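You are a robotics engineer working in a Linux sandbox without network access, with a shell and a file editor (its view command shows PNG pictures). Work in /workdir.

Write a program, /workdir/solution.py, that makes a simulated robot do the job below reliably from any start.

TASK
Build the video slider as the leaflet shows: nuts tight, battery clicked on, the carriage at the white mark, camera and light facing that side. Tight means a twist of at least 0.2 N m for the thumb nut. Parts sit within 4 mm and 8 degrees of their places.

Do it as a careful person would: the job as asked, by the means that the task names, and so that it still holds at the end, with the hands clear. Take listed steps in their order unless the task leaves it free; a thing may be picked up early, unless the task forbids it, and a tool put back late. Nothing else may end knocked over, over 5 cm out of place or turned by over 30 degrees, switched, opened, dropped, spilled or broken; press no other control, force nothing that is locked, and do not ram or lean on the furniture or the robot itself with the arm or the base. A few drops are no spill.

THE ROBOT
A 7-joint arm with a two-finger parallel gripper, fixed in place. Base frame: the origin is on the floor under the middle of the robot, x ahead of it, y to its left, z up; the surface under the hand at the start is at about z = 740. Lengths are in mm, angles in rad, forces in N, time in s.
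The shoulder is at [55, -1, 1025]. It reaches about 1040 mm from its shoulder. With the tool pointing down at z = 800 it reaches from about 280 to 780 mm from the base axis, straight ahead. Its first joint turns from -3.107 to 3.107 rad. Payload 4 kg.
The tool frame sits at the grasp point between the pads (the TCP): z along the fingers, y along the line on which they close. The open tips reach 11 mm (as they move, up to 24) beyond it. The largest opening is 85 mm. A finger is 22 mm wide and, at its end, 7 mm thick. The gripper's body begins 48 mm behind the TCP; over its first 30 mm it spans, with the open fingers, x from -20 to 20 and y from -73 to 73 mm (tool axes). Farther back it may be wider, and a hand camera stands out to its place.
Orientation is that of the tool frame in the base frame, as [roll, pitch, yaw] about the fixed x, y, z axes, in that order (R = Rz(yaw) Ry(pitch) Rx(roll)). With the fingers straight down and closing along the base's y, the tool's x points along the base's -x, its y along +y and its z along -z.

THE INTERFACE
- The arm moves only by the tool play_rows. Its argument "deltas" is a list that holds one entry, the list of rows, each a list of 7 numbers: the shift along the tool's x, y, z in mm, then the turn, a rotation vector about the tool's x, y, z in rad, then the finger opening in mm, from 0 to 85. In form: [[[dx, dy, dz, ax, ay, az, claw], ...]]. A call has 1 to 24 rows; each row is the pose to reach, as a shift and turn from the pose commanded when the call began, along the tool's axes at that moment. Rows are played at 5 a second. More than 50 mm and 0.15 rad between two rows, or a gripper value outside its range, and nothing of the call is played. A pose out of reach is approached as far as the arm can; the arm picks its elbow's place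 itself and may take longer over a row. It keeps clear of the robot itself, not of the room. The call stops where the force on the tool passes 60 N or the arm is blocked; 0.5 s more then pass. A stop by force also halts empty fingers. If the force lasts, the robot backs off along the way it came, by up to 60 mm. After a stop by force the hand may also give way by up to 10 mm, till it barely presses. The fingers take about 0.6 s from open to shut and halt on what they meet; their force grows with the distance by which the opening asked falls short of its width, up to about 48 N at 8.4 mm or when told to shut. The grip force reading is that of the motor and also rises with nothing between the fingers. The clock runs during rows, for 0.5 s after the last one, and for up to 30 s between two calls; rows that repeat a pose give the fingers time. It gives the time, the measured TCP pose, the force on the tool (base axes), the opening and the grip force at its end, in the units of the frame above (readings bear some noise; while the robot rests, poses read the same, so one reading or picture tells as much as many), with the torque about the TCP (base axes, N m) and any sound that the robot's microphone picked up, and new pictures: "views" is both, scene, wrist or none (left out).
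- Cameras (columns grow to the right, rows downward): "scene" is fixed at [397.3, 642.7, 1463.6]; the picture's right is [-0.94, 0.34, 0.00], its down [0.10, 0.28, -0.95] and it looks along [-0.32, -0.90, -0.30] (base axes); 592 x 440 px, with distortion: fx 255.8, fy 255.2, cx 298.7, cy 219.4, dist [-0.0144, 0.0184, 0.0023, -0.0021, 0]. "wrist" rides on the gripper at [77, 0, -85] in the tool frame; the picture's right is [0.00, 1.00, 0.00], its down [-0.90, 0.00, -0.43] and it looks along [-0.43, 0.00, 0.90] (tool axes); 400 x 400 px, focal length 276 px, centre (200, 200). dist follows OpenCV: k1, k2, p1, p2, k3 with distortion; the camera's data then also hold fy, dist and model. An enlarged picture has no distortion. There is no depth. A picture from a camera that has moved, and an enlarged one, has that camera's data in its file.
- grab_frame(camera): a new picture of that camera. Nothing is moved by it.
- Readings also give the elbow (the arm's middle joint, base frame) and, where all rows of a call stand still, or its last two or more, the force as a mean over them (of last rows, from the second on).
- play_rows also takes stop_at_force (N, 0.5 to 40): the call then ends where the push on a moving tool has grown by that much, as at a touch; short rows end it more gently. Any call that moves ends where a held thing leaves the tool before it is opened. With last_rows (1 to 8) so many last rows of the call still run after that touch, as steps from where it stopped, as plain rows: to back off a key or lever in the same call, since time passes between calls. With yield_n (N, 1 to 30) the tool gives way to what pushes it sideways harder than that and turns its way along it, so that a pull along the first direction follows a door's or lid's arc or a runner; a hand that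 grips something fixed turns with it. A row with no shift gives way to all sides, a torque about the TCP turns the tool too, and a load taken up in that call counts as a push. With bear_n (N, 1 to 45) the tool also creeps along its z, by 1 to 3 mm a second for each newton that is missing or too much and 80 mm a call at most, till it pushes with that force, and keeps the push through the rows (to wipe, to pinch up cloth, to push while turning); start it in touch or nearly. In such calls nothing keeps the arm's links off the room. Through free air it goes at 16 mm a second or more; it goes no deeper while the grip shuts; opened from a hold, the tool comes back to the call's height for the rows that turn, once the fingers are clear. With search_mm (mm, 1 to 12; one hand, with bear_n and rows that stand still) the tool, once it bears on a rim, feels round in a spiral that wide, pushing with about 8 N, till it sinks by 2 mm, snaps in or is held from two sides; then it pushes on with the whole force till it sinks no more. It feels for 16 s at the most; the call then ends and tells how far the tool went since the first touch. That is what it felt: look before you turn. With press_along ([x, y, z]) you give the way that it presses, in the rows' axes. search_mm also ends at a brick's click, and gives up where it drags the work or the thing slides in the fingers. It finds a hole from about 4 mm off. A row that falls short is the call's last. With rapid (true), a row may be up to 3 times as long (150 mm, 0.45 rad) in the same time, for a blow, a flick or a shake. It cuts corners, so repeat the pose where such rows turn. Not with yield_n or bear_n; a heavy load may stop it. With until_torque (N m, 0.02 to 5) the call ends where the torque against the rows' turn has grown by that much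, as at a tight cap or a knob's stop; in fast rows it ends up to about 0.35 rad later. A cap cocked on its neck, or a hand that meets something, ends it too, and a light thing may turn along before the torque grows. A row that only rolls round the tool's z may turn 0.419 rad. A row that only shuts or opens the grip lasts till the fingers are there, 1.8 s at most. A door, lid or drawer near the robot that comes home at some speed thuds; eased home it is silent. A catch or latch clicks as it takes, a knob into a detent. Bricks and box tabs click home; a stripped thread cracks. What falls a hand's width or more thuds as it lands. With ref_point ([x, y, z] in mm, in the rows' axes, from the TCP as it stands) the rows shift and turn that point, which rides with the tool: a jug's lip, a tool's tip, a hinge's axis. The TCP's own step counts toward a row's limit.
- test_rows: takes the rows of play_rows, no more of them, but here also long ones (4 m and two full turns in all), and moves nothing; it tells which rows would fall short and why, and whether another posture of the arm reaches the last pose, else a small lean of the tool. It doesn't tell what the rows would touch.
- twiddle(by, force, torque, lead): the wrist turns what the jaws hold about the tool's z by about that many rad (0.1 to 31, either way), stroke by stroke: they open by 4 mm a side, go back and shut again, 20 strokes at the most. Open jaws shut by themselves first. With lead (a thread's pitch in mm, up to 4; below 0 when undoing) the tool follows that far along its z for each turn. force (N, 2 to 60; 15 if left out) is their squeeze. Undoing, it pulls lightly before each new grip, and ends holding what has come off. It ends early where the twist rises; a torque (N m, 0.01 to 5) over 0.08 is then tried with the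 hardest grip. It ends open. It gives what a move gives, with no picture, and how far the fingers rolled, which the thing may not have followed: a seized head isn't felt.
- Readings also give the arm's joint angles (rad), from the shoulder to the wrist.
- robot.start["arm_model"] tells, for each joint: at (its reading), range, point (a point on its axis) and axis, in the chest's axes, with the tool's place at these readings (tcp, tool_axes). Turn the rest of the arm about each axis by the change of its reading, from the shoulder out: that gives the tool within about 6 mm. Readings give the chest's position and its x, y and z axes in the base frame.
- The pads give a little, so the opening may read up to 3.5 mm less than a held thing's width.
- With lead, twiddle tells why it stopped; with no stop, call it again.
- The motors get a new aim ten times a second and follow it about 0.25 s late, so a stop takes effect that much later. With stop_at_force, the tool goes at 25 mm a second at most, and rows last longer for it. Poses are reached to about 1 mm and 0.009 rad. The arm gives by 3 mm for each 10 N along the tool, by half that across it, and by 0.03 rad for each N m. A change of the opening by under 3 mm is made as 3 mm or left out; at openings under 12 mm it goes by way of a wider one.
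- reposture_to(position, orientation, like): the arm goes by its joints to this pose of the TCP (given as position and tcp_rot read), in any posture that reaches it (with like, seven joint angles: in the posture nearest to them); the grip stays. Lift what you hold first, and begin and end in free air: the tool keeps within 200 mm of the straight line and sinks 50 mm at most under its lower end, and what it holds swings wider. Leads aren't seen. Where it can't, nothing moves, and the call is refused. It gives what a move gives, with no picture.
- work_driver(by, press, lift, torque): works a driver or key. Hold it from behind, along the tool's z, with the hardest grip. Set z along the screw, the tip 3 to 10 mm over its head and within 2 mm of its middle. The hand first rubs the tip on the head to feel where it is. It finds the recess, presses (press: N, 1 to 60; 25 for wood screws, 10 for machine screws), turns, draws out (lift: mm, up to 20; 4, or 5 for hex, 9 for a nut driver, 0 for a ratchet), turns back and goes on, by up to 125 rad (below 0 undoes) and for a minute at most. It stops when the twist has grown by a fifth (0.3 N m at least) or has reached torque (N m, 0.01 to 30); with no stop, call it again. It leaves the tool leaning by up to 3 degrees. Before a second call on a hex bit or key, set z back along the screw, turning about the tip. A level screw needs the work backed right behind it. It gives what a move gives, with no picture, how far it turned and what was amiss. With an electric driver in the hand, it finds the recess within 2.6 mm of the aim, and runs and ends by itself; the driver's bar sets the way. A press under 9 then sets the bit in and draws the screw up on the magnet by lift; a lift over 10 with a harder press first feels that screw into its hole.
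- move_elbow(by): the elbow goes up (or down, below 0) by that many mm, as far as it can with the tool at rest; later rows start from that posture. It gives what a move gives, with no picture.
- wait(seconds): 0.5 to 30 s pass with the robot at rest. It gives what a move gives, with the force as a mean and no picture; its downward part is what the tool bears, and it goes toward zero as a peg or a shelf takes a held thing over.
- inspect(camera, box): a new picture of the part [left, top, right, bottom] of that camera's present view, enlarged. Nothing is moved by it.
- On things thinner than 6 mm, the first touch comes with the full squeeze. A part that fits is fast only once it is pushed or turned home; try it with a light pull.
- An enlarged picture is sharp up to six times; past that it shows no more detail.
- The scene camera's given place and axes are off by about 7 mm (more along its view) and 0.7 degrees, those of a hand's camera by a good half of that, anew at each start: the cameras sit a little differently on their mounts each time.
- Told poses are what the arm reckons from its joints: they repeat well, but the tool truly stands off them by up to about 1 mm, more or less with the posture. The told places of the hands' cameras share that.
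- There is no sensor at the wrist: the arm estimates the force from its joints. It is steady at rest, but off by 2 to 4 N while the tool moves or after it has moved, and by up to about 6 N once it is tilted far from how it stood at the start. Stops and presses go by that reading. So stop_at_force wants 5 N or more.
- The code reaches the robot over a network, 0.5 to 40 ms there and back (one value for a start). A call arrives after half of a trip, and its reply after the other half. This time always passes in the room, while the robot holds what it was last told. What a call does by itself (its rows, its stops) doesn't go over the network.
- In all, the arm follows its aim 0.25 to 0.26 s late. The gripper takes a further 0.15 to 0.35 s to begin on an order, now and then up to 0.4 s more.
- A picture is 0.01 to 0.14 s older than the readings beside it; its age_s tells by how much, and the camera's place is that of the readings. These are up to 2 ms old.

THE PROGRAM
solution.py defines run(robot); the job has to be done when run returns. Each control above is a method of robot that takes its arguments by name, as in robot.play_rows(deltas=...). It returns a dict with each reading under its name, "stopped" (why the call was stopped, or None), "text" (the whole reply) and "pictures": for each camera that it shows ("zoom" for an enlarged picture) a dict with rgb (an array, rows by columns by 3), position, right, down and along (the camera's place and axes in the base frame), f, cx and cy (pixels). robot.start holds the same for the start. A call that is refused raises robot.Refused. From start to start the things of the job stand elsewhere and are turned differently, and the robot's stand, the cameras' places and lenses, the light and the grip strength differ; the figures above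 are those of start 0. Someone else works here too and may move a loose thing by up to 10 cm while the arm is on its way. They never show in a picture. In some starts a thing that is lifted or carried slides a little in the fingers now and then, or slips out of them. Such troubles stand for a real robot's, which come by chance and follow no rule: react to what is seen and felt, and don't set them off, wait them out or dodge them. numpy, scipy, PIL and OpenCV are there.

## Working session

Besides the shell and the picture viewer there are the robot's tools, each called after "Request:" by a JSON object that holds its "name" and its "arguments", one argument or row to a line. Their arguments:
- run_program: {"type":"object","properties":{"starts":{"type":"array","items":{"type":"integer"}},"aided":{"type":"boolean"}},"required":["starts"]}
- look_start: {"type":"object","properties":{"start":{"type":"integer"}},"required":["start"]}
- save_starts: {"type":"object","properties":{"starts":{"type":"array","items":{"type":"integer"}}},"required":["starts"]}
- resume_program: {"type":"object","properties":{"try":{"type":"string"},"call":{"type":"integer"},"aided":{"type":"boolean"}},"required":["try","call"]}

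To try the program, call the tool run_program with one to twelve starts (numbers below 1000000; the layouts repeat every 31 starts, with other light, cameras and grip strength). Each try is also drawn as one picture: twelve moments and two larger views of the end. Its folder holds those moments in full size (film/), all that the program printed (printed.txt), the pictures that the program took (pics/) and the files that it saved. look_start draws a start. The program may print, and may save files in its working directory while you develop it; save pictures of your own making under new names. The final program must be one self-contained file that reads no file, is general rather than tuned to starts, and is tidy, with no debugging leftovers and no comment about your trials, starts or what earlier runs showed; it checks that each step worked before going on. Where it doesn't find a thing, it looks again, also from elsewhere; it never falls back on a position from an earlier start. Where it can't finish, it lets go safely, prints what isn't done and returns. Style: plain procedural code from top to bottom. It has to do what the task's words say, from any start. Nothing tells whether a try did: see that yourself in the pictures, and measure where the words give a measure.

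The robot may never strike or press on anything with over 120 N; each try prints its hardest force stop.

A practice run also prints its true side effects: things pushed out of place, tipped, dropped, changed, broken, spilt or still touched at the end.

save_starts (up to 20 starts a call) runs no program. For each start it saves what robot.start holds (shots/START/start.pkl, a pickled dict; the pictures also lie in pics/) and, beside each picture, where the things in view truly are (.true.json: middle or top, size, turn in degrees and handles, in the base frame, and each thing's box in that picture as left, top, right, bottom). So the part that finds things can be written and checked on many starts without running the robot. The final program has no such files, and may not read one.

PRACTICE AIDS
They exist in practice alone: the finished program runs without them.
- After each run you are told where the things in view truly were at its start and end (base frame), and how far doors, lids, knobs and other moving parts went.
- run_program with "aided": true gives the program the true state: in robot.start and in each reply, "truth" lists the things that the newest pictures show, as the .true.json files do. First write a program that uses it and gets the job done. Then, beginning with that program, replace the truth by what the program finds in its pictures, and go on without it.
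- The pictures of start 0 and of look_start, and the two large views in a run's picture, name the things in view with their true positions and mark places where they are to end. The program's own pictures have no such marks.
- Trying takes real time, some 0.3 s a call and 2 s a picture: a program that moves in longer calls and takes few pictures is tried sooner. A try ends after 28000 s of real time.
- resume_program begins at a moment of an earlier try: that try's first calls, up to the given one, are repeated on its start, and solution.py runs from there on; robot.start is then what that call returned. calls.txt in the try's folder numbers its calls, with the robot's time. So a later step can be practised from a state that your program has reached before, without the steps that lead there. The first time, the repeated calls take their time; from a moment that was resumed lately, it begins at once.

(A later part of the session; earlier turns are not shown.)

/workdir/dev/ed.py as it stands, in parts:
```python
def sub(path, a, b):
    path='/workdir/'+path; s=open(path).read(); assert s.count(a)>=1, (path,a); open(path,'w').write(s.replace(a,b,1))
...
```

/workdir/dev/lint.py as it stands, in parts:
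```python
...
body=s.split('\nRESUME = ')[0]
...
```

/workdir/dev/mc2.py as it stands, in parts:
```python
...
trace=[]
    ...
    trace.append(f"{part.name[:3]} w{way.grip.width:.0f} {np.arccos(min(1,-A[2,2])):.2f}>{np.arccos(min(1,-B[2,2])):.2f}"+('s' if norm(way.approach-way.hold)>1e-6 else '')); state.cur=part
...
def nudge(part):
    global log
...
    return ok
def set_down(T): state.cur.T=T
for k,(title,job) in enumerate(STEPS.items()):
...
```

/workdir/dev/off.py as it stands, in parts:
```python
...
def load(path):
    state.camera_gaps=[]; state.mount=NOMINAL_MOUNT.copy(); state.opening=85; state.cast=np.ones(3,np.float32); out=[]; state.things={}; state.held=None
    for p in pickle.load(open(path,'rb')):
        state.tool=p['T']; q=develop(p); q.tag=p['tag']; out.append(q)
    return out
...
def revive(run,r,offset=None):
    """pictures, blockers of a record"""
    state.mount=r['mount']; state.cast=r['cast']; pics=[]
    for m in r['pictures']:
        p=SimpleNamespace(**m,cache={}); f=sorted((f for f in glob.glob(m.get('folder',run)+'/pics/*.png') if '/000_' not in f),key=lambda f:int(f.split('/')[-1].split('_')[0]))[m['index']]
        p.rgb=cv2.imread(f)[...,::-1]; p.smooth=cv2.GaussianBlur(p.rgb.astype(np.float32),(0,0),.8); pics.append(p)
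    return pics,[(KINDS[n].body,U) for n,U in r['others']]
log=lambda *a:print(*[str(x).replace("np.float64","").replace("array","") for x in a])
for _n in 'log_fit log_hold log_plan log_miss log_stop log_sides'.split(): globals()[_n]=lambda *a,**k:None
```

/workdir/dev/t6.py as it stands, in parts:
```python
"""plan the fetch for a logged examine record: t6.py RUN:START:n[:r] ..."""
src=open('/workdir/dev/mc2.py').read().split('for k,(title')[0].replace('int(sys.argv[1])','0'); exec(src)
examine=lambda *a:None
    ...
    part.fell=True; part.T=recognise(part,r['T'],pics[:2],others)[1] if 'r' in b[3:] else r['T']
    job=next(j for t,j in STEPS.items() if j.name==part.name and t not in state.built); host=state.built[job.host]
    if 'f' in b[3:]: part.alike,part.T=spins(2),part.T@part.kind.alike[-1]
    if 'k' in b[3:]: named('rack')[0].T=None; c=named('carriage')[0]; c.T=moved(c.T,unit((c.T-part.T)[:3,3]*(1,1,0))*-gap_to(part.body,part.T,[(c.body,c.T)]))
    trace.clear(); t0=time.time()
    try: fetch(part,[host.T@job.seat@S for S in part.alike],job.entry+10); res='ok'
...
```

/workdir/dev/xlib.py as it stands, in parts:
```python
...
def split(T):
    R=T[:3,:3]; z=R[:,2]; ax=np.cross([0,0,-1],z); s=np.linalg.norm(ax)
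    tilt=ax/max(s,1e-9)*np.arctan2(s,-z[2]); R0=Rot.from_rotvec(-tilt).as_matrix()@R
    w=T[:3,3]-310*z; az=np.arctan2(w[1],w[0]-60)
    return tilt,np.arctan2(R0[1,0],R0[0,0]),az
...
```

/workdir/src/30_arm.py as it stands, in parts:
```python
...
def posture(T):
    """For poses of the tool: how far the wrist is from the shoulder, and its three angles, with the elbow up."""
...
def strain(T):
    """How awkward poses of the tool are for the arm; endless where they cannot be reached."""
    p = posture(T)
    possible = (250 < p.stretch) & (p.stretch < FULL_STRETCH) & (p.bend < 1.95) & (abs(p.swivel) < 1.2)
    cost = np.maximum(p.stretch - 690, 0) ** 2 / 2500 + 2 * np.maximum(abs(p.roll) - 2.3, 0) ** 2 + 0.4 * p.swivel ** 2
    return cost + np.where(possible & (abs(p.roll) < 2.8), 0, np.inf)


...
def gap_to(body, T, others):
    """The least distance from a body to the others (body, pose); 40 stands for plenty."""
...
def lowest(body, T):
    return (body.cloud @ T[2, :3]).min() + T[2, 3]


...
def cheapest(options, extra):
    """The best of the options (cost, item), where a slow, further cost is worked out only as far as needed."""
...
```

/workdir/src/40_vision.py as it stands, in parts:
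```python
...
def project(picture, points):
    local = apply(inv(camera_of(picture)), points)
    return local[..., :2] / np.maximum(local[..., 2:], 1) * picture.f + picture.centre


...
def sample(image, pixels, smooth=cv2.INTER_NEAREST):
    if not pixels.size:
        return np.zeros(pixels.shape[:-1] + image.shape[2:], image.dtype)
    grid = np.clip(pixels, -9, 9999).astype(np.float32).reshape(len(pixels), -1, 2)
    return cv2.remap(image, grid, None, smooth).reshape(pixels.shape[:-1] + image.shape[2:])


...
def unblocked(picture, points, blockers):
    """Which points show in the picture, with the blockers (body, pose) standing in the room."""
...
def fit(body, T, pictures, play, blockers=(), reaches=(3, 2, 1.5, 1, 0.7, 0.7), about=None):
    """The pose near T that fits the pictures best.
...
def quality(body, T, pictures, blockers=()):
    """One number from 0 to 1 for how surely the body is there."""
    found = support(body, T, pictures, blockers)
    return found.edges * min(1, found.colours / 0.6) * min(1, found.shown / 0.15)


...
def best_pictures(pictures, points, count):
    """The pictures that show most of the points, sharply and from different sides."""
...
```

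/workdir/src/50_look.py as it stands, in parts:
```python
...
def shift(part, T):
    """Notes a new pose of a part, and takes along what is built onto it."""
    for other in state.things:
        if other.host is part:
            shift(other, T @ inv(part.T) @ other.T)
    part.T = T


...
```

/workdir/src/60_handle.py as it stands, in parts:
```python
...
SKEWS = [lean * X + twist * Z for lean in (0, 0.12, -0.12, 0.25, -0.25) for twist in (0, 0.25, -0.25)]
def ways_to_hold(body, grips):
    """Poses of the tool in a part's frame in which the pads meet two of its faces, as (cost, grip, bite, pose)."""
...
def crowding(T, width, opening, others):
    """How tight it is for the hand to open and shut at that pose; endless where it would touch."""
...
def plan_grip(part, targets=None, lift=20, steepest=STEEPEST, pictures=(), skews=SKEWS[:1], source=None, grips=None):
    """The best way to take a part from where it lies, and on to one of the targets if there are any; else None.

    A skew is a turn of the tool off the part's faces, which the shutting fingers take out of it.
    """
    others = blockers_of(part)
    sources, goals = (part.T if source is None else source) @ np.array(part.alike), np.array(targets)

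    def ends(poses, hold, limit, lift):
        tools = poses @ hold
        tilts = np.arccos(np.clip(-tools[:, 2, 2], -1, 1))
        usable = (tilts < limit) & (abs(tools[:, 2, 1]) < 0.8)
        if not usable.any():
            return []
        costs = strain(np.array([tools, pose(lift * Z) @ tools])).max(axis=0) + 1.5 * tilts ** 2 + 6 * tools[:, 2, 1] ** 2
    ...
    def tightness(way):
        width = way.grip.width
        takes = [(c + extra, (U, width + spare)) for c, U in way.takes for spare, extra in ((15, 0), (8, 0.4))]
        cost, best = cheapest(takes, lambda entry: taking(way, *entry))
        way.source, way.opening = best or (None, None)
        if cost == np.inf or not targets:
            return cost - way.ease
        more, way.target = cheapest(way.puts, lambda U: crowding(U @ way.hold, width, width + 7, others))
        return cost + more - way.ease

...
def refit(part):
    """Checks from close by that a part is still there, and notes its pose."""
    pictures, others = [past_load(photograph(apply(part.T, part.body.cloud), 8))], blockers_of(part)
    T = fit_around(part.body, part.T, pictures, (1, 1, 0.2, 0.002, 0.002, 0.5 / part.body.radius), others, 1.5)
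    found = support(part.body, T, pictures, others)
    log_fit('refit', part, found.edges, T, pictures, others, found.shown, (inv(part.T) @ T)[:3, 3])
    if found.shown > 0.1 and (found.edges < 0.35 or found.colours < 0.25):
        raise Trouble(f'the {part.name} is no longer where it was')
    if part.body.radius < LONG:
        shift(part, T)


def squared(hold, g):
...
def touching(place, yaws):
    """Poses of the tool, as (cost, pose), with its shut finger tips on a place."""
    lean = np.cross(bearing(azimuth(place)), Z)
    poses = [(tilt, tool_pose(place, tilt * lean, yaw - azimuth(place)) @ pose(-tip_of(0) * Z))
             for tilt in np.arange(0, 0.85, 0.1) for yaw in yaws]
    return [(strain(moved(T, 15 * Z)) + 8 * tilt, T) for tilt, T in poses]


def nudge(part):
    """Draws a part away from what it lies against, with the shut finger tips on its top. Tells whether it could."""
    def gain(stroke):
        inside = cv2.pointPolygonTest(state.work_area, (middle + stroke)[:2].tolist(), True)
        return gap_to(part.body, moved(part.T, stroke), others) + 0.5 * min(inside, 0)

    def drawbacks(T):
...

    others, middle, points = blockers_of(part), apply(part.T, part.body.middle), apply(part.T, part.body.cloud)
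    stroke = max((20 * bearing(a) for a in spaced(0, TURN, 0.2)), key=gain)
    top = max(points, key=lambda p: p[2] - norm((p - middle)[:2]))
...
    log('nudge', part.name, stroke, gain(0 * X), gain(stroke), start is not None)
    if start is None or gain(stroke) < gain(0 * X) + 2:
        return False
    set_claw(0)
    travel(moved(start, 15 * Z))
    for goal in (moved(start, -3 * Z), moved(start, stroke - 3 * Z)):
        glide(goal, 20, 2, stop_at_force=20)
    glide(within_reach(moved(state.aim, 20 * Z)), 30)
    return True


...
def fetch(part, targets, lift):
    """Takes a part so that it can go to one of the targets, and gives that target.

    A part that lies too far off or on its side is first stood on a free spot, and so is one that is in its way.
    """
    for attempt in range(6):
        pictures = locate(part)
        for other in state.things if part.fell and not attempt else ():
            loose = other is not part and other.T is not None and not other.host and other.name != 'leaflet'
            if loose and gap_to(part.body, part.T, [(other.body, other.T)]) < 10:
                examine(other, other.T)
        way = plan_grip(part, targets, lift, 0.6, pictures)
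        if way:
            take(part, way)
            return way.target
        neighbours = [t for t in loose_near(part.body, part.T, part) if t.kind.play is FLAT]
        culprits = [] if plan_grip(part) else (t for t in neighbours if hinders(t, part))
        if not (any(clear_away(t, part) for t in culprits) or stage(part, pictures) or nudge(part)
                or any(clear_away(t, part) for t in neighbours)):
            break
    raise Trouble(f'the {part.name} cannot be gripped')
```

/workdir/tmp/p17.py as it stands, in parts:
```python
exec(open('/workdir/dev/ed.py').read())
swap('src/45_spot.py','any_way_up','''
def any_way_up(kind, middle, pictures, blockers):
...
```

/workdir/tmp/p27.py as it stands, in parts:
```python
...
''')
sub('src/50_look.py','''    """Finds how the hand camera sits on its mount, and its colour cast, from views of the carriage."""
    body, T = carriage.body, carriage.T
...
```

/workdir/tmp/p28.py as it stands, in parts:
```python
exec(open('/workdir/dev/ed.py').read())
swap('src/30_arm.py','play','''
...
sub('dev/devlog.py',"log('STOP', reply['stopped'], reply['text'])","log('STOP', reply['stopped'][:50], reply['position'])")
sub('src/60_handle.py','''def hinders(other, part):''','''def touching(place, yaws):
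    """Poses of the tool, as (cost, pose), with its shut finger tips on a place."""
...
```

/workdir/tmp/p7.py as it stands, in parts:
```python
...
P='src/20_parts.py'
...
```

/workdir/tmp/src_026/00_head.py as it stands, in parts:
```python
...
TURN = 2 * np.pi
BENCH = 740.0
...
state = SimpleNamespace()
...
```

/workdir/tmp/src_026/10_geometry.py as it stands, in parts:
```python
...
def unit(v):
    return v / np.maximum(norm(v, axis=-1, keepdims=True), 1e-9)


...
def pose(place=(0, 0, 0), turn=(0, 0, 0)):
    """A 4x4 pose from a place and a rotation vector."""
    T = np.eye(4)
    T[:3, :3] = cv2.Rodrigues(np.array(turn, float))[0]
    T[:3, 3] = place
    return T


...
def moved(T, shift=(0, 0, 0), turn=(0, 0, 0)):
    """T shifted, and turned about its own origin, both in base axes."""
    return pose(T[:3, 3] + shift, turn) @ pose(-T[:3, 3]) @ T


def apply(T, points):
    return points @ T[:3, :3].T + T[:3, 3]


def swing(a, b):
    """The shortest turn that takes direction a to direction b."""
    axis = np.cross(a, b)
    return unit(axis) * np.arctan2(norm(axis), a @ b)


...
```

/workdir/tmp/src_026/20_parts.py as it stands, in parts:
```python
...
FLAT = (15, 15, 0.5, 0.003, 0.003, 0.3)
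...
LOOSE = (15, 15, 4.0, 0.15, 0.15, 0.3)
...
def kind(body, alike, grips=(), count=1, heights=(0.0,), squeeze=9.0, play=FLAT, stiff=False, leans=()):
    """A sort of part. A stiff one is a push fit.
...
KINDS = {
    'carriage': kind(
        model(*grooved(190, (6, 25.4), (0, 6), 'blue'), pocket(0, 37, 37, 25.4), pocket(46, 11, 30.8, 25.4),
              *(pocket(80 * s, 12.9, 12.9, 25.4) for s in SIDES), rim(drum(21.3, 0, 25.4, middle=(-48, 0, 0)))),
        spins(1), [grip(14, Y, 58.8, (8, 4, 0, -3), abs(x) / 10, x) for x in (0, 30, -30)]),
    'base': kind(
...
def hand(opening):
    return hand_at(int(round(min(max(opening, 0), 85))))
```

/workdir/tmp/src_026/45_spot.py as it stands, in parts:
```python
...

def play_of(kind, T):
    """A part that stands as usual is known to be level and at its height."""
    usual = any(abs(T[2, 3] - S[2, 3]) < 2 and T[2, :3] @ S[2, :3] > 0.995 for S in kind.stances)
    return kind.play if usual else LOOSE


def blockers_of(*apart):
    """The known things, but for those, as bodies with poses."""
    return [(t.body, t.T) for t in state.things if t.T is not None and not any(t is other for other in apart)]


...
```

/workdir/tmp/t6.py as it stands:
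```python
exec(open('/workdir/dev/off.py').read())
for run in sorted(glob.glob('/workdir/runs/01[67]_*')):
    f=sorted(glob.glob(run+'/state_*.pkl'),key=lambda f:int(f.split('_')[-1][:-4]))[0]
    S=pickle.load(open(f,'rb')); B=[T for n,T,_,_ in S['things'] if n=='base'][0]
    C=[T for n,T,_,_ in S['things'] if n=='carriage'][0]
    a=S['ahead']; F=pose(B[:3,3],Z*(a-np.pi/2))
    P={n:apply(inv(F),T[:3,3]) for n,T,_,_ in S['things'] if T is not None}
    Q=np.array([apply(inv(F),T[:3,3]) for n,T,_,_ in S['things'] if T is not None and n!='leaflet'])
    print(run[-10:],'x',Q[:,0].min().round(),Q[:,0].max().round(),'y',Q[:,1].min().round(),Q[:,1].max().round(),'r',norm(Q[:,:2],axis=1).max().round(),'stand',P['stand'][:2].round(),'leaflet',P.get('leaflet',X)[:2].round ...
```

```bash
cd /workdir && export OMP_NUM_THREADS=1 && python3 - <<'EOF'
exec(open('/workdir/dev/ed.py').read())
sub('src/60_handle.py','''    start = cheapest(touching(top, np.arctan2(stroke[1], stroke[0]) + np.arange(4) * TURN / 4),
                     lambda T: sum(crowding(moved(T, s), 0, 0, others) for s in (0, stroke)) + abs(T[:3, 1] @ stroke) / 20)[1]
''','''    start = cheapest(touching(top, np.arctan2(stroke[1], stroke[0]) + np.arange(4) * TURN / 4), drawbacks)[1]
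''')
sub('src/60_handle.py','''    others, middle, points = blockers_of(part), apply(''','''    def drawbacks(T):
        return crowding(T, 0, 0, others) + crowding(moved(T, stroke), 0, 0, others) + abs(T[:3, 1] @ unit(stroke))

    others, middle, points = blockers_of(part), apply(''')
sub('dev/mc2.py','def set_down(T)','''set_claw=travel=glide=lambda *a,**k:None
state.aim=np.eye(4)@pose((400,0,900),(np.pi,0,0))
real_nudge=nudge
def nudge(part):
    global log
    got=[]; log=lambda *a:got.append(a); ok=real_nudge(part); log=lambda *a:None
    trace.append(f'nudge {got[0][3]:.0f}>{got[0][4]:.0f} {ok}')
    if ok: part.T=moved(part.T,got[0][2]*0.8)
    return ok
def set_down(T)''')
EOF
timeout 560 python3 dev/t6.py 32:225:28 23:65:170 23:68:181 23:66:98 23:71:54 23:72:93 2>&1 | cut -c1-330
```

```text
32:225:28 ok rod [ 0. -0.  1.] ['nudge 12>27 True', 'rod w15 0.12>0.00s', 'rod w15 0.00>0.00'] 21s
23:65:170 FAIL filter [ 0.  1. -0.] ['nudge 4>19 True', 'nudge 17>19 True', 'nudge 19>19 False'] 3s
23:68:181 FAIL filter [0. 1. 0.] ['nudge 20>36 True', 'nudge 34>40 True', 'nudge 37>40 True', 'nudge 40>40 False'] 3s
23:66:98 FAIL carriage [0.  0.2 1. ] ['nudge -0>1 False', 'bat w26 0.00>0.00', 'nudge -0>1 False', 'bat w26 0.00>0.00', 'nudge -0>1 False'] 42s
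```

```bash
cd /workdir && export OMP_NUM_THREADS=1 && cat > tmp/p29.py <<'EOF'
exec(open('/workdir/dev/ed.py').read())
sub('src/60_handle.py','''        takes = [(c + extra, (U, width + spare)) for c, U in way.takes for spare, extra in ((15, 0), (8, 0.4))]''',
'''        takes = [(c + extra, (U, width + spare)) for c, U in way.takes for spare, extra in ((15, 0), (8, 0.4), (5, 2))]''')
sub('src/50_look.py','''    shift(part, T)
    return pictures
''','''    if play_of(part.kind, T) is LOOSE:
        T = moved(T, max(BENCH - lowest(part.body, T), 0) * Z)
    shift(part, T)
    return pictures
''')
sub('dev/t6.py',"    job=next(","    if play_of(part.kind,part.T) is LOOSE: part.T=moved(part.T,max(BENCH-lowest(part.body,part.T),0)*Z)\n    job=next(")
EOF
python3 tmp/p29.py; (timeout 500 python3 dev/t6.py 23:71:54 > tmp/o1.txt 2>&1 &) ; timeout 500 python3 dev/t6.py 32:225:28 23:65:170 23:68:181 23:66:98 2>&1 | cut -c1-330; sleep 100; cat tmp/o1.txt | cut -c1-330
```

```text
32:225:28 ok rod [ 0. -0.  1.] ['nudge 12>27 True', 'rod w15 0.12>0.00s', 'rod w15 0.00>0.00'] 37s
23:65:170 FAIL filter [ 0.  1. -0.] ['nudge 4>19 True', 'nudge 17>19 True', 'nudge 19>19 False'] 7s
23:68:181 ok filter [0. 1. 0.] ['fil w39 0.00>0.00', 'fil w39 0.65>0.92', 'fil w3 0.00>0.01'] 4s
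23:66:98 FAIL carriage [0.  0.2 1. ] ['nudge -0>1 False', 'bat w26 0.00>0.00', 'nudge -0>1 False', 'bat w26 0.00>0.00', 'nudge -0>1 False'] 73s
```

```bash
cd /workdir && export OMP_NUM_THREADS=1 && cat tmp/o1.txt | cut -c1-300; python3 - <<'EOF'
import sys
s=open('/workdir/dev/t6.py').read()
s=s[:s.index("    trace.clear()")]+'''    others=blockers_of(part); print(a,'z',part.T[2,3].round(1),'up',part.T[2,:3].round(3),'low',lowest(part.body,part.T).round(1),'misses',len(part.misses))
    for cost,g,bite,hold in ways_to_hold(part.body,part.kind.grips):
        T=part.T@hold
        if T[2,2]<-0.995:
            o=g.width+5
            print(' w',g.width,'bite',round(bite,1),'strain',strain(T).round(1),strain(moved(T,25*Z)).round(1),'stretch',posture(T).stretch.round(),'pads',[(round(lowest(hand(w).pads,T)-BENCH,1),round(gap_to(hand(w).pads,T,others),1),round(gap_to(hand(w).rest,T,others),1)) for w in (g.width,o)])
'''
sys.argv=['x','32:225:28','23:65:170']
import builtins; P=print
def print(*a,**k): P(' '.join(map(str,a)).replace('np.float64',''))
exec(s)
EOF
```

```text
32:225:28 z 746.9 up [ 0. -0.  1.] low 739.2 misses 0
 w 15 bite 7.8 strain 0.5 0.6 stretch 725.0 pads [((1.4), (9.8), (3.3)), ((1.6), (7.3), (0.8))]
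 w 15 bite 7.8 strain 0.5 0.6 stretch 725.0 pads [((1.4), (9.8), (3.3)), ((1.6), (7.3), (0.8))]
 w 15 bite 6.3 strain 0.5 0.6 stretch 725.0 pads [((2.9), (9.8), (3.3)), ((3.1), (7.3), (0.8))]
 w 15 bite 6.3 strain 0.5 0.6 stretch 725.0 pads [((2.9), (9.8), (3.3)), ((3.1), (7.3), (0.8))]
 w 15 bite 4.8 strain 0.5 0.6 stretch 725.0 pads [((4.4), (9.8), (3.3)), ((4.6), (7.3), (0.9))]
 w 15 bite 4.8 strain 0.5 0.6 stretch 725.0 pads [((4.4), (9.8), (3.3)), ((4.6), (7.3), (0.9))]
23:65:170 z 742.1 up [ 0.03  1.   -0.  ] low 740.0 misses 0
 w 38.6 bite 2.0 strain inf inf stretch 446.0 pads [((0.9), (17.0), (16.1)), ((1.6), (15.9), (16.3))]
 w 38.6 bite 2.0 strain 0.0 0.0 stretch 446.0 pads [((0.9), (17.0), (-8.7)), ((1.6), (15.9), (-8.7))]
```

```bash
cd /workdir && export OMP_NUM_THREADS=1 && pkill -f dev/t6.py; cat > tmp/p30.py <<'EOF'
exec(open('/workdir/dev/ed.py').read())
sub('src/50_look.py','''    if play_of(part.kind, T) is LOOSE:
        T = moved(T, max(BENCH - lowest(part.body, T), 0) * Z)
    shift(part, T)
''','''    shift(part, laid(part.body, T) if play_of(part.kind, T) is LOOSE else T)
''')
sub('src/45_spot.py','''def play_of(kind, T):''','''def laid(body, T):
    """A pose put just on the bench if it nearly is, and flat if it nearly lies flat there."""
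    if lowest(body, T) > BENCH + 2:
        return T
    face = unit(np.round(T[2, :3]))
    if face @ T[2, :3] > 0.998:
        T = T @ pose(body.middle, swing(face, T[2, :3])) @ pose(-body.middle)
    return moved(T, (BENCH - lowest(body, T)) * Z)


def play_of(kind, T):''')
sub('src/60_handle.py','''    others = blockers_of(part)
    sources, goals''','''    others, skews = blockers_of(part), [s for s in skews if abs(s[2]) * part.body.radius < 15]
    sources, goals''')
sub('src/60_handle.py','''        way = plan_grip(part, targets, lift, 0.6, pictures)
''','''        way = plan_grip(part, targets, lift, 0.6, pictures, SKEWS if part.name == 'rod' else SKEWS[:1])
''')
sub('dev/t6.py',"part.T=moved(part.T,max(BENCH-lowest(part.body,part.T),0)*Z)","part.T=laid(part.body,part.T)")
EOF
python3 tmp/p30.py; timeout 400 python3 dev/t6.py 32:225:28 23:65:170 23:68:181 32:225:26 2>&1 | cut -c1-330; python3 dev/build.py final && python3 dev/lint.py; python3 dev/build.py
```

```text
32:225:28 ok rod [ 0. -0.  1.] ['nudge 12>27 True', 'rod w15 0.12>0.00s'] 23s
23:65:170 FAIL filter [ 0.  1. -0.] ['nudge 4>19 True', 'nudge 17>19 True', 'nudge 19>19 False'] 5s
23:68:181 ok filter [0. 1. 0.] ['fil w39 0.00>0.00', 'fil w39 0.65>0.92', 'fil w3 0.00>0.01'] 4s
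32:225:26 ok rod [-0.  0.  1.] ['rod w15 0.00>0.00'] 4s
2088 lines
2267 lines
```

Request:
{"name": "run_program", "arguments": {
  "starts": [225,233,104,124,97,188,221,136,162,172]
}}

```text
start 225: the program ran to its end; ended at 2129 s after 847 calls; force stops 0; side effects: none; picture: runs/034_start225/film.png
truly, at the start (base frame, mm): slider base middle [474.0, -509.0, 770.0], turned -135.0 degrees; rod saddle middle [537.0, -292.0, 750.0], turned -132.0 degrees; slider rod middle [339.0, -299.0, 759.0], turned -134.0 degrees; rod clamp middle [477.0, -216.0, 748.0], turned 132.0 degrees; rod saddle middle [553.0, -148.0, 750.0], turned -179.0 degrees; slider rod middle [513.0, -567.0, 747.0], turned -133.0 degrees; rod clamp middle [609.0, -211.0, 748.0], turned -129.0 degrees; carriage middle [431.0, -400.0, 753.0], turned 53.0 degrees; bubble level middle [606.0, -308.0, 748.0], turned -129.0 degrees; camera riser middle [798.0, -473.0, 756.0], turned 116.0 degrees; mini camera middle [308.0, -696.0, 764.0], turned -169.0 degrees; accessory post middle [181.0, -574.0, 780.0], turned -139.0 degrees; accessory post middle [131.0, -616.0, 780.0], turned -139.0 degrees; memory drive middle [38.0, -627.0, 766.0], turned -87.0 degrees; microphone middle [272.0, -611.0, 770.0], turned -111.0 degrees; windscreen middle [177.0, -833.0, 761.0], turned -164.0 degrees
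truly, at the end (base frame, mm): slider base middle [473.0, -509.0, 770.0], turned -135.0 degrees; rod saddle middle [361.0, -621.0, 762.0], turned 45.0 degrees; slider rod middle [486.0, -522.0, 772.0], turned 45.0 degrees; rod clamp middle [361.0, -621.0, 780.0], turned 43.0 degrees; slider rod middle [462.0, -496.0, 772.0], turned 45.0 degrees; rod clamp middle [586.0, -397.0, 780.0], turned -137.0 degrees; carriage middle [474.0, -509.0, 787.0], turned -135.0 degrees; bubble level middle [509.0, -475.0, 803.0], turned 42.0 degrees; mini camera middle [471.0, -504.0, 840.0], turned -135.0 degrees; accessory post middle [418.0, -566.0, 819.0], turned -135.0 degrees; memory drive middle [442.0, -542.0, 810.0], turned -135.0 degrees; microphone middle [531.0, -453.0, 868.0], turned -134.0 degrees; windscreen middle [530.0, -452.0, 889.0], turned -120.0 degrees; cube light middle [415.0, -563.0, 860.0], turned -135.0 degrees; colour filter middle [407.0, -555.0, 870.0], turned 45.0 degrees; thumb nut middle [586.0, -397.0, 796.0], turned 66.0 degrees
Trouble: the saddle is no longer where it was.
Trouble: a move was stopped (stopped in row 5: the held thing left the tool; the commanded pose is now the measured one).
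The slider is built.

start 233: the program ran to its end; ended at 2086 s after 823 calls; force stops 0; side effects: none; picture: runs/034_start233/film.png
truly, at the start (base frame, mm): slider base middle [507.0, -492.0, 770.0], turned -143.0 degrees; rod saddle middle [556.0, -255.0, 750.0], turned -151.0 degrees; slider rod middle [347.0, -306.0, 759.0], turned -135.0 degrees; rod clamp middle [652.0, -279.0, 748.0], turned 98.0 degrees; rod saddle middle [546.0, -96.0, 750.0], turned 168.0 degrees; slider rod middle [381.0, -339.0, 759.0], turned -135.0 degrees; rod clamp middle [565.0, -187.0, 748.0], turned 38.0 degrees; carriage middle [440.0, -387.0, 753.0], turned -131.0 degrees; bubble level middle [608.0, -111.0, 748.0], turned -127.0 degrees; camera riser middle [692.0, -348.0, 756.0], turned -147.0 degrees; mini camera middle [352.0, -694.0, 764.0], turned -133.0 degrees; accessory post middle [181.0, -573.0, 780.0], turned -149.0 degrees; accessory post middle [125.0, -606.0, 780.0], turned -149.0 degrees; memory drive middle [199.0, -472.0, 766.0], turned -125.0 degrees; microphone middle [358.0, -789.0, 770.0], turned 61.0 degrees; windscreen middle [331.0, -515.0, 761.0], turned -39.0 degrees
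truly, at the end (base frame, mm): slider base middle [507.0, -492.0, 770.0], turned -143.0 degrees; slider rod middle [518.0, -506.0, 772.0], turned 37.0 degrees; rod clamp middle [634.0, -396.0, 780.0], turned 35.0 degrees; rod saddle middle [379.0, -588.0, 762.0], turned -143.0 degrees; slider rod middle [497.0, -478.0, 772.0], turned 37.0 degrees; rod clamp middle [380.0, -589.0, 780.0], turned 36.0 degrees; carriage middle [508.0, -492.0, 787.0], turned -143.0 degrees; bubble level middle [546.0, -464.0, 803.0], turned 115.0 degrees; camera riser middle [508.0, -492.0, 808.0], turned -143.0 degrees; mini camera middle [504.0, -488.0, 840.0], turned -143.0 degrees; accessory post middle [444.0, -541.0, 819.0], turned -143.0 degrees; accessory post middle [572.0, -444.0, 819.0], turned -143.0 degrees; memory drive middle [471.0, -520.0, 810.0], turned -143.0 degrees; microphone middle [572.0, -444.0, 868.0], turned 128.0 degrees; windscreen middle [572.0, -444.0, 889.0], turned -24.0 degrees; cube light middle [441.0, -538.0, 860.0], turned -144.0 degrees
Trouble: a move was stopped (stopped in row 7: the held thing left the tool; the commanded pose is now the measured one).
The slider is built.

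start 104: the program ran to its end; ended at 1919 s after 763 calls; force stops 0; side effects: none; picture: runs/034_start104/film.png
truly, at the start (base frame, mm): slider base middle [491.0, -436.0, 770.0], turned -135.0 degrees; rod saddle middle [500.0, -145.0, 750.0], turned 156.0 degrees; slider rod middle [312.0, -300.0, 759.0], turned -135.0 degrees; rod clamp middle [591.0, -200.0, 748.0], turned -148.0 degrees; rod saddle middle [490.0, -304.0, 750.0], turned 86.0 degrees; slider rod middle [346.0, -333.0, 759.0], turned -135.0 degrees; rod clamp middle [597.0, -110.0, 748.0], turned 27.0 degrees; carriage middle [371.0, -413.0, 753.0], turned -136.0 degrees; bubble level middle [604.0, -487.0, 748.0], turned 73.0 degrees; camera riser middle [521.0, -58.0, 756.0], turned -96.0 degrees; mini camera middle [308.0, -643.0, 764.0], turned -110.0 degrees; accessory post middle [188.0, -502.0, 780.0], turned -143.0 degrees; accessory post middle [137.0, -541.0, 780.0], turned -143.0 degrees; memory drive middle [343.0, -730.0, 766.0], turned 32.0 degrees; microphone middle [59.0, -570.0, 770.0], turned -180.0 degrees; windscreen middle [407.0, -753.0, 761.0], turned -153.0 degrees
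truly, at the end (base frame, mm): slider base middle [491.0, -435.0, 770.0], turned -135.0 degrees; rod saddle middle [378.0, -547.0, 762.0], turned -135.0 degrees; slider rod middle [503.0, -449.0, 772.0], turned -135.0 degrees; rod clamp middle [604.0, -324.0, 780.0], turned -138.0 degrees; rod saddle middle [604.0, -324.0, 762.0], turned -135.0 degrees; slider rod middle [479.0, -422.0, 772.0], turned -135.0 degrees; rod clamp middle [378.0, -547.0, 780.0], turned 42.0 degrees; carriage middle [492.0, -436.0, 787.0], turned -135.0 degrees; bubble level middle [526.0, -402.0, 803.0], turned -56.0 degrees; camera riser middle [492.0, -436.0, 808.0], turned -135.0 degrees; mini camera middle [487.0, -432.0, 840.0], turned -135.0 degrees; accessory post middle [435.0, -492.0, 819.0], turned -135.0 degrees; accessory post middle [549.0, -379.0, 819.0], turned -135.0 degrees; memory drive middle [459.0, -468.0, 810.0], turned 45.0 degrees; microphone middle [549.0, -380.0, 868.0], turned 45.0 degrees; windscreen middle [549.0, -380.0, 889.0], turned -138.0 degrees
Trouble: a move was stopped (stopped in row 5: the held thing left the tool; the commanded pose is now the measured one).
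The slider is built.

start 124: the program ran to its end; ended at 1892 s after 745 calls; force stops 0; side effects: none; picture: runs/034_start124/film.png
truly, at the start (base frame, mm): slider base middle [486.0, -421.0, 770.0], turned -137.0 degrees; rod saddle middle [578.0, -96.0, 750.0], turned -48.0 degrees; slider rod middle [291.0, -274.0, 759.0], turned -135.0 degrees; rod clamp middle [513.0, -232.0, 748.0], turned -38.0 degrees; rod saddle middle [488.0, -115.0, 750.0], turned 146.0 degrees; slider rod middle [324.0, -308.0, 759.0], turned -135.0 degrees; rod clamp middle [621.0, -131.0, 748.0], turned 147.0 degrees; carriage middle [415.0, -349.0, 753.0], turned -140.0 degrees; bubble level middle [598.0, -416.0, 748.0], turned 23.0 degrees; camera riser middle [719.0, -299.0, 756.0], turned -44.0 degrees; mini camera middle [294.0, -661.0, 764.0], turned -38.0 degrees; accessory post middle [150.0, -516.0, 780.0], turned -115.0 degrees; accessory post middle [123.0, -575.0, 780.0], turned -115.0 degrees; memory drive middle [402.0, -637.0, 766.0], turned 178.0 degrees; microphone middle [558.0, -503.0, 770.0], turned 178.0 degrees; windscreen middle [377.0, -769.0, 761.0], turned -9.0 degrees
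truly, at the end (base frame, mm): slider base middle [486.0, -421.0, 770.0], turned -137.0 degrees; rod saddle middle [602.0, -312.0, 762.0], turned -137.0 degrees; slider rod middle [498.0, -435.0, 772.0], turned -137.0 degrees; rod clamp middle [370.0, -531.0, 780.0], turned 42.0 degrees; rod saddle middle [370.0, -530.0, 762.0], turned 43.0 degrees; slider rod middle [475.0, -408.0, 772.0], turned 43.0 degrees; rod clamp middle [602.0, -312.0, 780.0], turned -139.0 degrees; carriage middle [487.0, -422.0, 787.0], turned -137.0 degrees; mini camera middle [482.0, -418.0, 840.0], turned -137.0 degrees; accessory post middle [545.0, -367.0, 819.0], turned -137.0 degrees; accessory post middle [429.0, -477.0, 819.0], turned -47.0 degrees; memory drive middle [454.0, -453.0, 810.0], turned -136.0 degrees; microphone middle [545.0, -367.0, 868.0], turned -136.0 degrees; windscreen middle [545.0, -367.0, 889.0], turned 23.0 degrees; cube light middle [426.0, -474.0, 860.0], turned -137.0 degrees; colour filter middle [418.0, -466.0, 870.0], turned -137.0 degrees
The slider is built.

start 97: the program ran to its end; ended at 2029 s after 822 calls; force stops 0; side effects: none; picture: runs/034_start97/film.png
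truly, at the start (base frame, mm): slider base middle [544.0, -493.0, 770.0], turned -132.0 degrees; rod saddle middle [557.0, -319.0, 750.0], turned -121.0 degrees; slider rod middle [381.0, -237.0, 747.0], turned -136.0 degrees; rod clamp middle [591.0, -244.0, 748.0], turned 39.0 degrees; rod saddle middle [562.0, -133.0, 750.0], turned -44.0 degrees; slider rod middle [382.0, -343.0, 759.0], turned -136.0 degrees; rod clamp middle [689.0, -314.0, 748.0], turned -141.0 degrees; carriage middle [448.0, -416.0, 753.0], turned -148.0 degrees; bubble level middle [607.0, -188.0, 748.0], turned -161.0 degrees; camera riser middle [691.0, -190.0, 756.0], turned -50.0 degrees; mini camera middle [325.0, -684.0, 764.0], turned -142.0 degrees; accessory post middle [181.0, -574.0, 780.0], turned -140.0 degrees; accessory post middle [131.0, -616.0, 780.0], turned -140.0 degrees; memory drive middle [188.0, -716.0, 766.0], turned -58.0 degrees; microphone middle [386.0, -705.0, 770.0], turned 132.0 degrees; windscreen middle [353.0, -784.0, 761.0], turned -167.0 degrees
truly, at the end (base frame, mm): slider base middle [537.0, -487.0, 770.0], turned -135.0 degrees; rod saddle middle [426.0, -600.0, 762.0], turned 46.0 degrees; slider rod middle [525.0, -474.0, 772.0], turned 45.0 degrees; rod clamp middle [649.0, -374.0, 780.0], turned -137.0 degrees; rod saddle middle [649.0, -373.0, 762.0], turned -135.0 degrees; slider rod middle [550.0, -500.0, 772.0], turned 45.0 degrees; rod clamp middle [426.0, -600.0, 780.0], turned 44.0 degrees; carriage middle [538.0, -487.0, 787.0], turned -135.0 degrees; camera riser middle [539.0, -487.0, 808.0], turned 45.0 degrees; mini camera middle [534.0, -483.0, 840.0], turned -135.0 degrees; accessory post middle [594.0, -430.0, 819.0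], turned -45.0 degrees; accessory post middle [482.0, -544.0, 819.0], turned -45.0 degrees; memory drive middle [506.0, -520.0, 810.0], turned -134.0 degrees; microphone middle [594.0, -430.0, 868.0], turned 136.0 degrees; windscreen middle [595.0, -430.0, 889.0], turned -137.0 degrees; cube light middle [479.0, -541.0, 860.0], turned -135.0 degrees
Trouble: the clamp is no longer where it was.
Trouble: a move was stopped (stopped in row 4: the held thing left the tool; the commanded pose is now the measured one).
The slider is built.

start 188: the program ran to its end; ended at 1965 s after 780 calls; force stops 0; side effects: none; picture: runs/034_start188/film.png
truly, at the start (base frame, mm): slider base middle [468.0, -450.0, 770.0], turned -133.0 degrees; rod saddle middle [490.0, -251.0, 750.0], turned 172.0 degrees; slider rod middle [269.0, -264.0, 747.0], turned -135.0 degrees; rod clamp middle [628.0, -145.0, 748.0], turned 39.0 degrees; rod saddle middle [524.0, -109.0, 750.0], turned -40.0 degrees; slider rod middle [344.0, -309.0, 759.0], turned -135.0 degrees; rod clamp middle [719.0, -319.0, 748.0], turned 99.0 degrees; carriage middle [385.0, -379.0, 753.0], turned -127.0 degrees; bubble level middle [437.0, -120.0, 748.0], turned 61.0 degrees; camera riser middle [569.0, -189.0, 756.0], turned 113.0 degrees; mini camera middle [326.0, -654.0, 764.0], turned -114.0 degrees; accessory post middle [185.0, -502.0, 780.0], turned -134.0 degrees; accessory post middle [140.0, -549.0, 780.0], turned -134.0 degrees; memory drive middle [171.0, -646.0, 766.0], turned 160.0 degrees; microphone middle [415.0, -642.0, 770.0], turned 31.0 degrees; windscreen middle [265.0, -712.0, 761.0], turned 44.0 degrees
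truly, at the end (base frame, mm): slider base middle [468.0, -450.0, 770.0], turned -133.0 degrees; rod saddle middle [576.0, -333.0, 762.0], turned -133.0 degrees; slider rod middle [456.0, -437.0, 772.0], turned 47.0 degrees; rod clamp middle [361.0, -567.0, 780.0], turned 45.0 degrees; rod saddle middle [360.0, -567.0, 762.0], turned 47.0 degrees; slider rod middle [481.0, -463.0, 772.0], turned 47.0 degrees; rod clamp middle [577.0, -333.0, 780.0], turned -134.0 degrees; carriage middle [470.0, -450.0, 787.0], turned -133.0 degrees; bubble level middle [503.0, -415.0, 803.0], turned -49.0 degrees; camera riser middle [470.0, -450.0, 808.0], turned 137.0 degrees; mini camera middle [465.0, -445.0, 840.0], turned -133.0 degrees; accessory post middle [524.0, -391.0, 819.0], turned -43.0 degrees; accessory post middle [415.0, -509.0, 819.0], turned -43.0 degrees; memory drive middle [439.0, -484.0, 810.0], turned 47.0 degrees; microphone middle [524.0, -391.0, 868.0], turned 47.0 degrees; windscreen middle [524.0, -392.0, 889.0], turned 114.0 degrees
Trouble: the nut is no longer where it was.
The slider is built.

start 221: the program ran to its end; ended at 1932 s after 770 calls; force stops 0; side effects: none; picture: runs/034_start221/film.png
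truly, at the start (base frame, mm): slider base middle [544.0, -493.0, 770.0], turned -132.0 degrees; rod saddle middle [557.0, -320.0, 750.0], turned -121.0 degrees; slider rod middle [381.0, -237.0, 747.0], turned -136.0 degrees; rod clamp middle [591.0, -244.0, 748.0], turned 39.0 degrees; rod saddle middle [562.0, -134.0, 750.0], turned -44.0 degrees; slider rod middle [382.0, -343.0, 759.0], turned -136.0 degrees; rod clamp middle [689.0, -314.0, 748.0], turned -141.0 degrees; carriage middle [448.0, -416.0, 753.0], turned -148.0 degrees; bubble level middle [607.0, -188.0, 748.0], turned -161.0 degrees; camera riser middle [691.0, -190.0, 756.0], turned -50.0 degrees; mini camera middle [325.0, -684.0, 764.0], turned -142.0 degrees; accessory post middle [181.0, -574.0, 780.0], turned -140.0 degrees; accessory post middle [131.0, -616.0, 780.0], turned -140.0 degrees; memory drive middle [188.0, -716.0, 766.0], turned -58.0 degrees; microphone middle [386.0, -705.0, 770.0], turned 132.0 degrees; windscreen middle [352.0, -784.0, 761.0], turned -167.0 degrees
truly, at the end (base frame, mm): slider base middle [539.0, -486.0, 770.0], turned -135.0 degrees; rod saddle middle [651.0, -372.0, 762.0], turned -135.0 degrees; slider rod middle [527.0, -473.0, 772.0], turned 46.0 degrees; rod clamp middle [650.0, -373.0, 780.0], turned -136.0 degrees; rod saddle middle [427.0, -600.0, 762.0], turned 45.0 degrees; slider rod middle [552.0, -499.0, 772.0], turned 46.0 degrees; rod clamp middle [427.0, -600.0, 780.0], turned 44.0 degrees; carriage middle [539.0, -487.0, 787.0], turned -134.0 degrees; bubble level middle [573.0, -453.0, 803.0], turned 97.0 degrees; camera riser middle [540.0, -487.0, 808.0], turned -44.0 degrees; mini camera middle [535.0, -483.0, 840.0],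 turned -134.0 degrees; accessory post middle [595.0, -430.0, 819.0], turned -44.0 degrees; accessory post middle [483.0, -544.0, 819.0], turned -135.0 degrees; memory drive middle [507.0, -520.0, 810.0], turned -134.0 degrees; microphone middle [595.0, -429.0, 868.0], turned 136.0 degrees; windscreen middle [596.0, -430.0, 889.0], turned -135.0 degrees
The slider is built.

start 136: the program ran to its end; ended at 2043 s after 794 calls; force stops 0; side effects: none; picture: runs/034_start136/film.png
truly, at the start (base frame, mm): slider base middle [509.0, -332.0, 770.0], turned -135.0 degrees; rod saddle middle [513.0, -158.0, 750.0], turned 173.0 degrees; slider rod middle [323.0, -170.0, 759.0], turned -131.0 degrees; rod clamp middle [834.0, -224.0, 748.0], turned -84.0 degrees; rod saddle middle [612.0, -109.0, 750.0], turned 158.0 degrees; slider rod middle [360.0, -201.0, 759.0], turned -131.0 degrees; rod clamp middle [538.0, 27.0, 748.0], turned -165.0 degrees; carriage middle [406.0, -296.0, 753.0], turned -142.0 degrees; bubble level middle [605.0, -38.0, 748.0], turned 111.0 degrees; camera riser middle [724.0, -259.0, 756.0], turned 58.0 degrees; mini camera middle [322.0, -516.0, 764.0], turned -138.0 degrees; accessory post middle [189.0, -418.0, 780.0], turned -133.0 degrees; accessory post middle [145.0, -465.0, 780.0], turned -133.0 degrees; memory drive middle [225.0, -672.0, 766.0], turned 123.0 degrees; microphone middle [515.0, -454.0, 770.0], turned -34.0 degrees; windscreen middle [346.0, -656.0, 761.0], turned -78.0 degrees
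truly, at the end (base frame, mm): slider base middle [509.0, -332.0, 770.0], turned -135.0 degrees; rod saddle middle [396.0, -444.0, 762.0], turned -135.0 degrees; slider rod middle [497.0, -320.0, 772.0], turned 45.0 degrees; rod clamp middle [623.0, -220.0, 780.0], turned -136.0 degrees; rod saddle middle [623.0, -220.0, 762.0], turned 44.0 degrees; slider rod middle [522.0, -345.0, 772.0], turned 45.0 degrees; rod clamp middle [396.0, -444.0, 780.0], turned -138.0 degrees; carriage middle [510.0, -333.0, 787.0], turned -135.0 degrees; bubble level middle [544.0, -299.0, 803.0], turned 118.0 degrees; camera riser middle [510.0, -333.0, 808.0], turned -45.0 degrees; mini camera middle [505.0, -328.0, 840.0], turned -136.0 degrees; accessory post middle [567.0, -277.0, 819.0], turned 45.0 degrees; accessory post middle [453.0, -389.0, 819.0], turned 45.0 degrees; memory drive middle [477.0, -366.0, 810.0], turned 45.0 degrees; microphone middle [567.0, -277.0, 868.0], turned 135.0 degrees; windscreen middle [567.0, -277.0, 889.0], turned -173.0 degrees
The slider is built.

start 162: the program ran to its end; ended at 2225 s after 919 calls; force stops 0; side effects: none; picture: runs/034_start162/film.png
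truly, at the start (base frame, mm): slider base middle [509.0, -474.0, 770.0], turned -135.0 degrees; rod saddle middle [525.0, -131.0, 750.0], turned -150.0 degrees; slider rod middle [338.0, -299.0, 759.0], turned -133.0 degrees; rod clamp middle [608.0, -186.0, 748.0], turned -144.0 degrees; rod saddle middle [618.0, -115.0, 750.0], turned -155.0 degrees; slider rod middle [373.0, -332.0, 759.0], turned -133.0 degrees; rod clamp middle [583.0, -238.0, 748.0], turned 51.0 degrees; carriage middle [490.0, -338.0, 753.0], turned -129.0 degrees; bubble level middle [709.0, -213.0, 748.0], turned -70.0 degrees; camera riser middle [768.0, -423.0, 756.0], turned -149.0 degrees; mini camera middle [323.0, -643.0, 764.0], turned -116.0 degrees; accessory post middle [206.0, -546.0, 780.0], turned -135.0 degrees; accessory post middle [160.0, -592.0, 780.0], turned -135.0 degrees; memory drive middle [216.0, -747.0, 766.0], turned 155.0 degrees; microphone middle [369.0, -838.0, 770.0], turned -1.0 degrees; windscreen middle [312.0, -508.0, 761.0], turned 174.0 degrees
truly, at the end (base frame, mm): slider base middle [509.0, -474.0, 770.0], turned -135.0 degrees; rod saddle middle [398.0, -586.0, 762.0], turned 45.0 degrees; slider rod middle [497.0, -461.0, 772.0], turned 45.0 degrees; rod clamp middle [397.0, -587.0, 780.0], turned 44.0 degrees; rod saddle middle [621.0, -361.0, 762.0], turned -135.0 degrees; slider rod middle [522.0, -487.0, 772.0], turned -135.0 degrees; rod clamp middle [621.0, -361.0, 780.0], turned -137.0 degrees; carriage middle [510.0, -474.0, 787.0], turned -135.0 degrees; camera riser middle [510.0, -475.0, 808.0], turned -45.0 degrees; mini camera middle [505.0, -470.0, 840.0], turned -135.0 degrees; accessory post middle [566.0, -418.0, 819.0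], turned 136.0 degrees; accessory post middle [453.0, -531.0, 819.0], turned 45.0 degrees; memory drive middle [477.0, -507.0, 810.0], turned -135.0 degrees; microphone middle [566.0, -418.0, 868.0], turned 46.0 degrees; windscreen middle [566.0, -418.0, 889.0], turned 90.0 degrees; cube light middle [450.0, -529.0, 860.0], turned -135.0 degrees
Trouble: a move was stopped (stopped in row 1: the held thing left the tool; the commanded pose is now the measured one).
Trouble: a move was stopped (stopped in row 5: the held thing left the tool; the commanded pose is now the measured one).
Trouble: the nut is no longer where it was.
Trouble: a move was stopped (stopped in row 5: the held thing left the tool; the commanded pose is now the measured one).
Trouble: a move was stopped (stopped in row 6: the held thing left the tool; the commanded pose is now the measured one).
Trouble: a move was stopped (stopped in row 5: the held thing left the tool; the commanded pose is now the measured one).
The slider is built.

start 172: the program ran to its end; ended at 1933 s after 782 calls; force stops 0; side effects: none; picture: runs/034_start172/film.png
truly, at the start (base frame, mm): slider base middle [509.0, -403.0, 770.0], turned -135.0 degrees; rod saddle middle [622.0, -186.0, 750.0], turned 165.0 degrees; slider rod middle [358.0, -166.0, 747.0], turned 47.0 degrees; rod clamp middle [661.0, -394.0, 748.0], turned -139.0 degrees; rod saddle middle [531.0, -74.0, 750.0], turned 109.0 degrees; slider rod middle [380.0, -274.0, 759.0], turned -135.0 degrees; rod clamp middle [589.0, -128.0, 748.0], turned -58.0 degrees; carriage middle [419.0, -330.0, 753.0], turned -133.0 degrees; bubble level middle [571.0, -239.0, 748.0], turned 163.0 degrees; camera riser middle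 [746.0, -177.0, 756.0], turned 54.0 degrees; mini camera middle [333.0, -453.0, 764.0], turned 63.0 degrees; accessory post middle [203.0, -453.0, 780.0], turned -131.0 degrees; accessory post middle [160.0, -502.0, 780.0], turned -131.0 degrees; memory drive middle [213.0, -588.0, 766.0], turned -76.0 degrees; microphone middle [559.0, -510.0, 770.0], turned -5.0 degrees; windscreen middle [387.0, -734.0, 761.0], turned -76.0 degrees
truly, at the end (base frame, mm): slider base middle [509.0, -403.0, 770.0], turned -135.0 degrees; rod saddle middle [622.0, -291.0, 762.0], turned 45.0 degrees; slider rod middle [522.0, -416.0, 772.0], turned 45.0 degrees; rod clamp middle [622.0, -291.0, 780.0], turned -137.0 degrees; rod saddle middle [397.0, -516.0, 762.0], turned 45.0 degrees; slider rod middle [496.0, -391.0, 772.0], turned 45.0 degrees; rod clamp middle [397.0, -516.0, 780.0], turned -137.0 degrees; carriage middle [511.0, -403.0, 787.0], turned -135.0 degrees; bubble level middle [545.0, -369.0, 803.0], turned -84.0 degrees; camera riser middle [511.0, -403.0, 808.0], turned -45.0 degrees; mini camera middle [507.0, -399.0, 840.0], turned -135.0 degrees; accessory post middle [567.0, -347.0, 819.0], turned -134.0 degrees; accessory post middle [454.0, -460.0, 819.0], turned -45.0 degrees; memory drive middle [479.0, -435.0, 810.0], turned 45.0 degrees; microphone middle [568.0, -347.0, 868.0], turned -44.0 degrees; windscreen middle [568.0, -347.0, 889.0], turned -42.0 degrees
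Trouble: the clamp is no longer where it was.
Trouble: a move was stopped (stopped in row 5: the held thing left the tool; the commanded pose is now the measured one).
The slider is built.
```

```bash
cd /workdir && export OMP_NUM_THREADS=1; rm -rf tmp/src_034; cp -r src tmp/src_034; grep -h -E "OUT OF REACH|SHORT|nudge|CRASH" runs/034_*/log.txt | cut -c1-200 | head; for d in runs/034_*; do echo -n "${d##*start}: $(grep -E ' centre ' $d/log.txt | grep -v ==== | awk '{printf "%s ",$4}') $(tail -1 $d/log.txt | cut -d' ' -f5-); "; done; echo; cat > tmp/q3.py <<'EOF'
exec(open('/workdir/dev/off.py').read())
out=[]
for run in sorted(glob.glob('/workdir/runs/03[24]_*')+glob.glob('/workdir/runs/026_*')):
    fs=sorted(glob.glob(run+'/state_*.pkl'),key=lambda f:int(f.split('_')[-1][:-4])); sn=pickle.load(open(fs[0],'rb'))
    B=[T for n,T,_,_ in sn['things'] if n=='base' and T is not None]
    if not B: continue
    with open(run+'/fits.pkl','rb') as f:
        while True:
            r=pickle.load(f)
            if r['tag']=='overview': break
    pics,_=revive(run,r); b=KINDS['base'].body; T=B[0]; others=[(KINDS['carriage'].body,r['T'])]
    P=best_pictures(pics,apply(T,b.cloud[::7]),5)
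    q=[quality(b,fit(b,U,P,FLAT,others),P,others) for U in (T,T@pose(turn=Z*np.pi))]
    v=[]
    for s in (-1,1):
        pt=apply(T,np.array([[0,33.1*s,12.]])); v.append(np.median([sample(p.smooth,project(p,pt)).mean() for p in pics if unblocked(p,pt,others)[0]]))
    out.append(f"{run.split('start')[1]}: {q[0]:.2f} {q[0]-q[1]:+.3f} {v[0]:.0f}/{v[1]:.0f}")
print('; '.join(out))
EOF
python3 tmp/q3.py
```

```text
#382 1031s OUT OF REACH (out of reach, approached as far as the arm can: row 17 (row 17: joint 6 at its end (1 is at the shoulder); short by 8.0 mm and 0.052 rad)) {'stretch': np.float64(702.630261081
104: -1.08  real 2703 cpu 218; 124: -0.33  real 2509 cpu 202; 136: 0.12  real 2709 cpu 203; 162: -0.03  real 2903 cpu 227; 172: -1.20  real 2717 cpu 227; 188: -0.59  real 2703 cpu 208; 221: 0.09  real 2669 cpu 203; 225: 0.17  real 2955 cpu 278; 233: -0.51  real 2799 cpu 238; 97: -0.48  real 2768 cpu 211; 
62: 0.81 +0.039 248/95; 63: 0.84 +0.067 242/106; 67: 0.82 +0.039 243/82; 70: 0.85 +0.030 253/94; 73: 0.78 +0.048 254/97; 76: 0.83 +0.049 233/83; 77: 0.77 +0.034 254/98; 80: 0.78 +0.044 238/85; 81: 0.80 +0.038 246/95; 134: 0.75 +0.018 255/142; 200: 0.81 +0.049 254/104; 225: 0.83 +0.029 232/78; 226: 0.85 +0.041 247/90; 233: 0.81 +0.029 250/85; 74: 0.84 +0.048 236/105; 94: 0.82 +0.048 255/123; 99: 0.85 +0.039 252/102; 104: 0.79 +0.047 247/87; 124: 0.87 +0.052 253/100; 136: 0.84 +0.051 254/101; 162: 0.86 +0.047 253/98; 172: 0.78 +0.036 249/93; 188: 0.81 +0.048 245/94; 221: 0.82 +0.043 251/84; 225: 0.83 +0.034 246/86; 233: 0.83 +0.027 252/85; 97: 0.80 +0.047 253/87
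```

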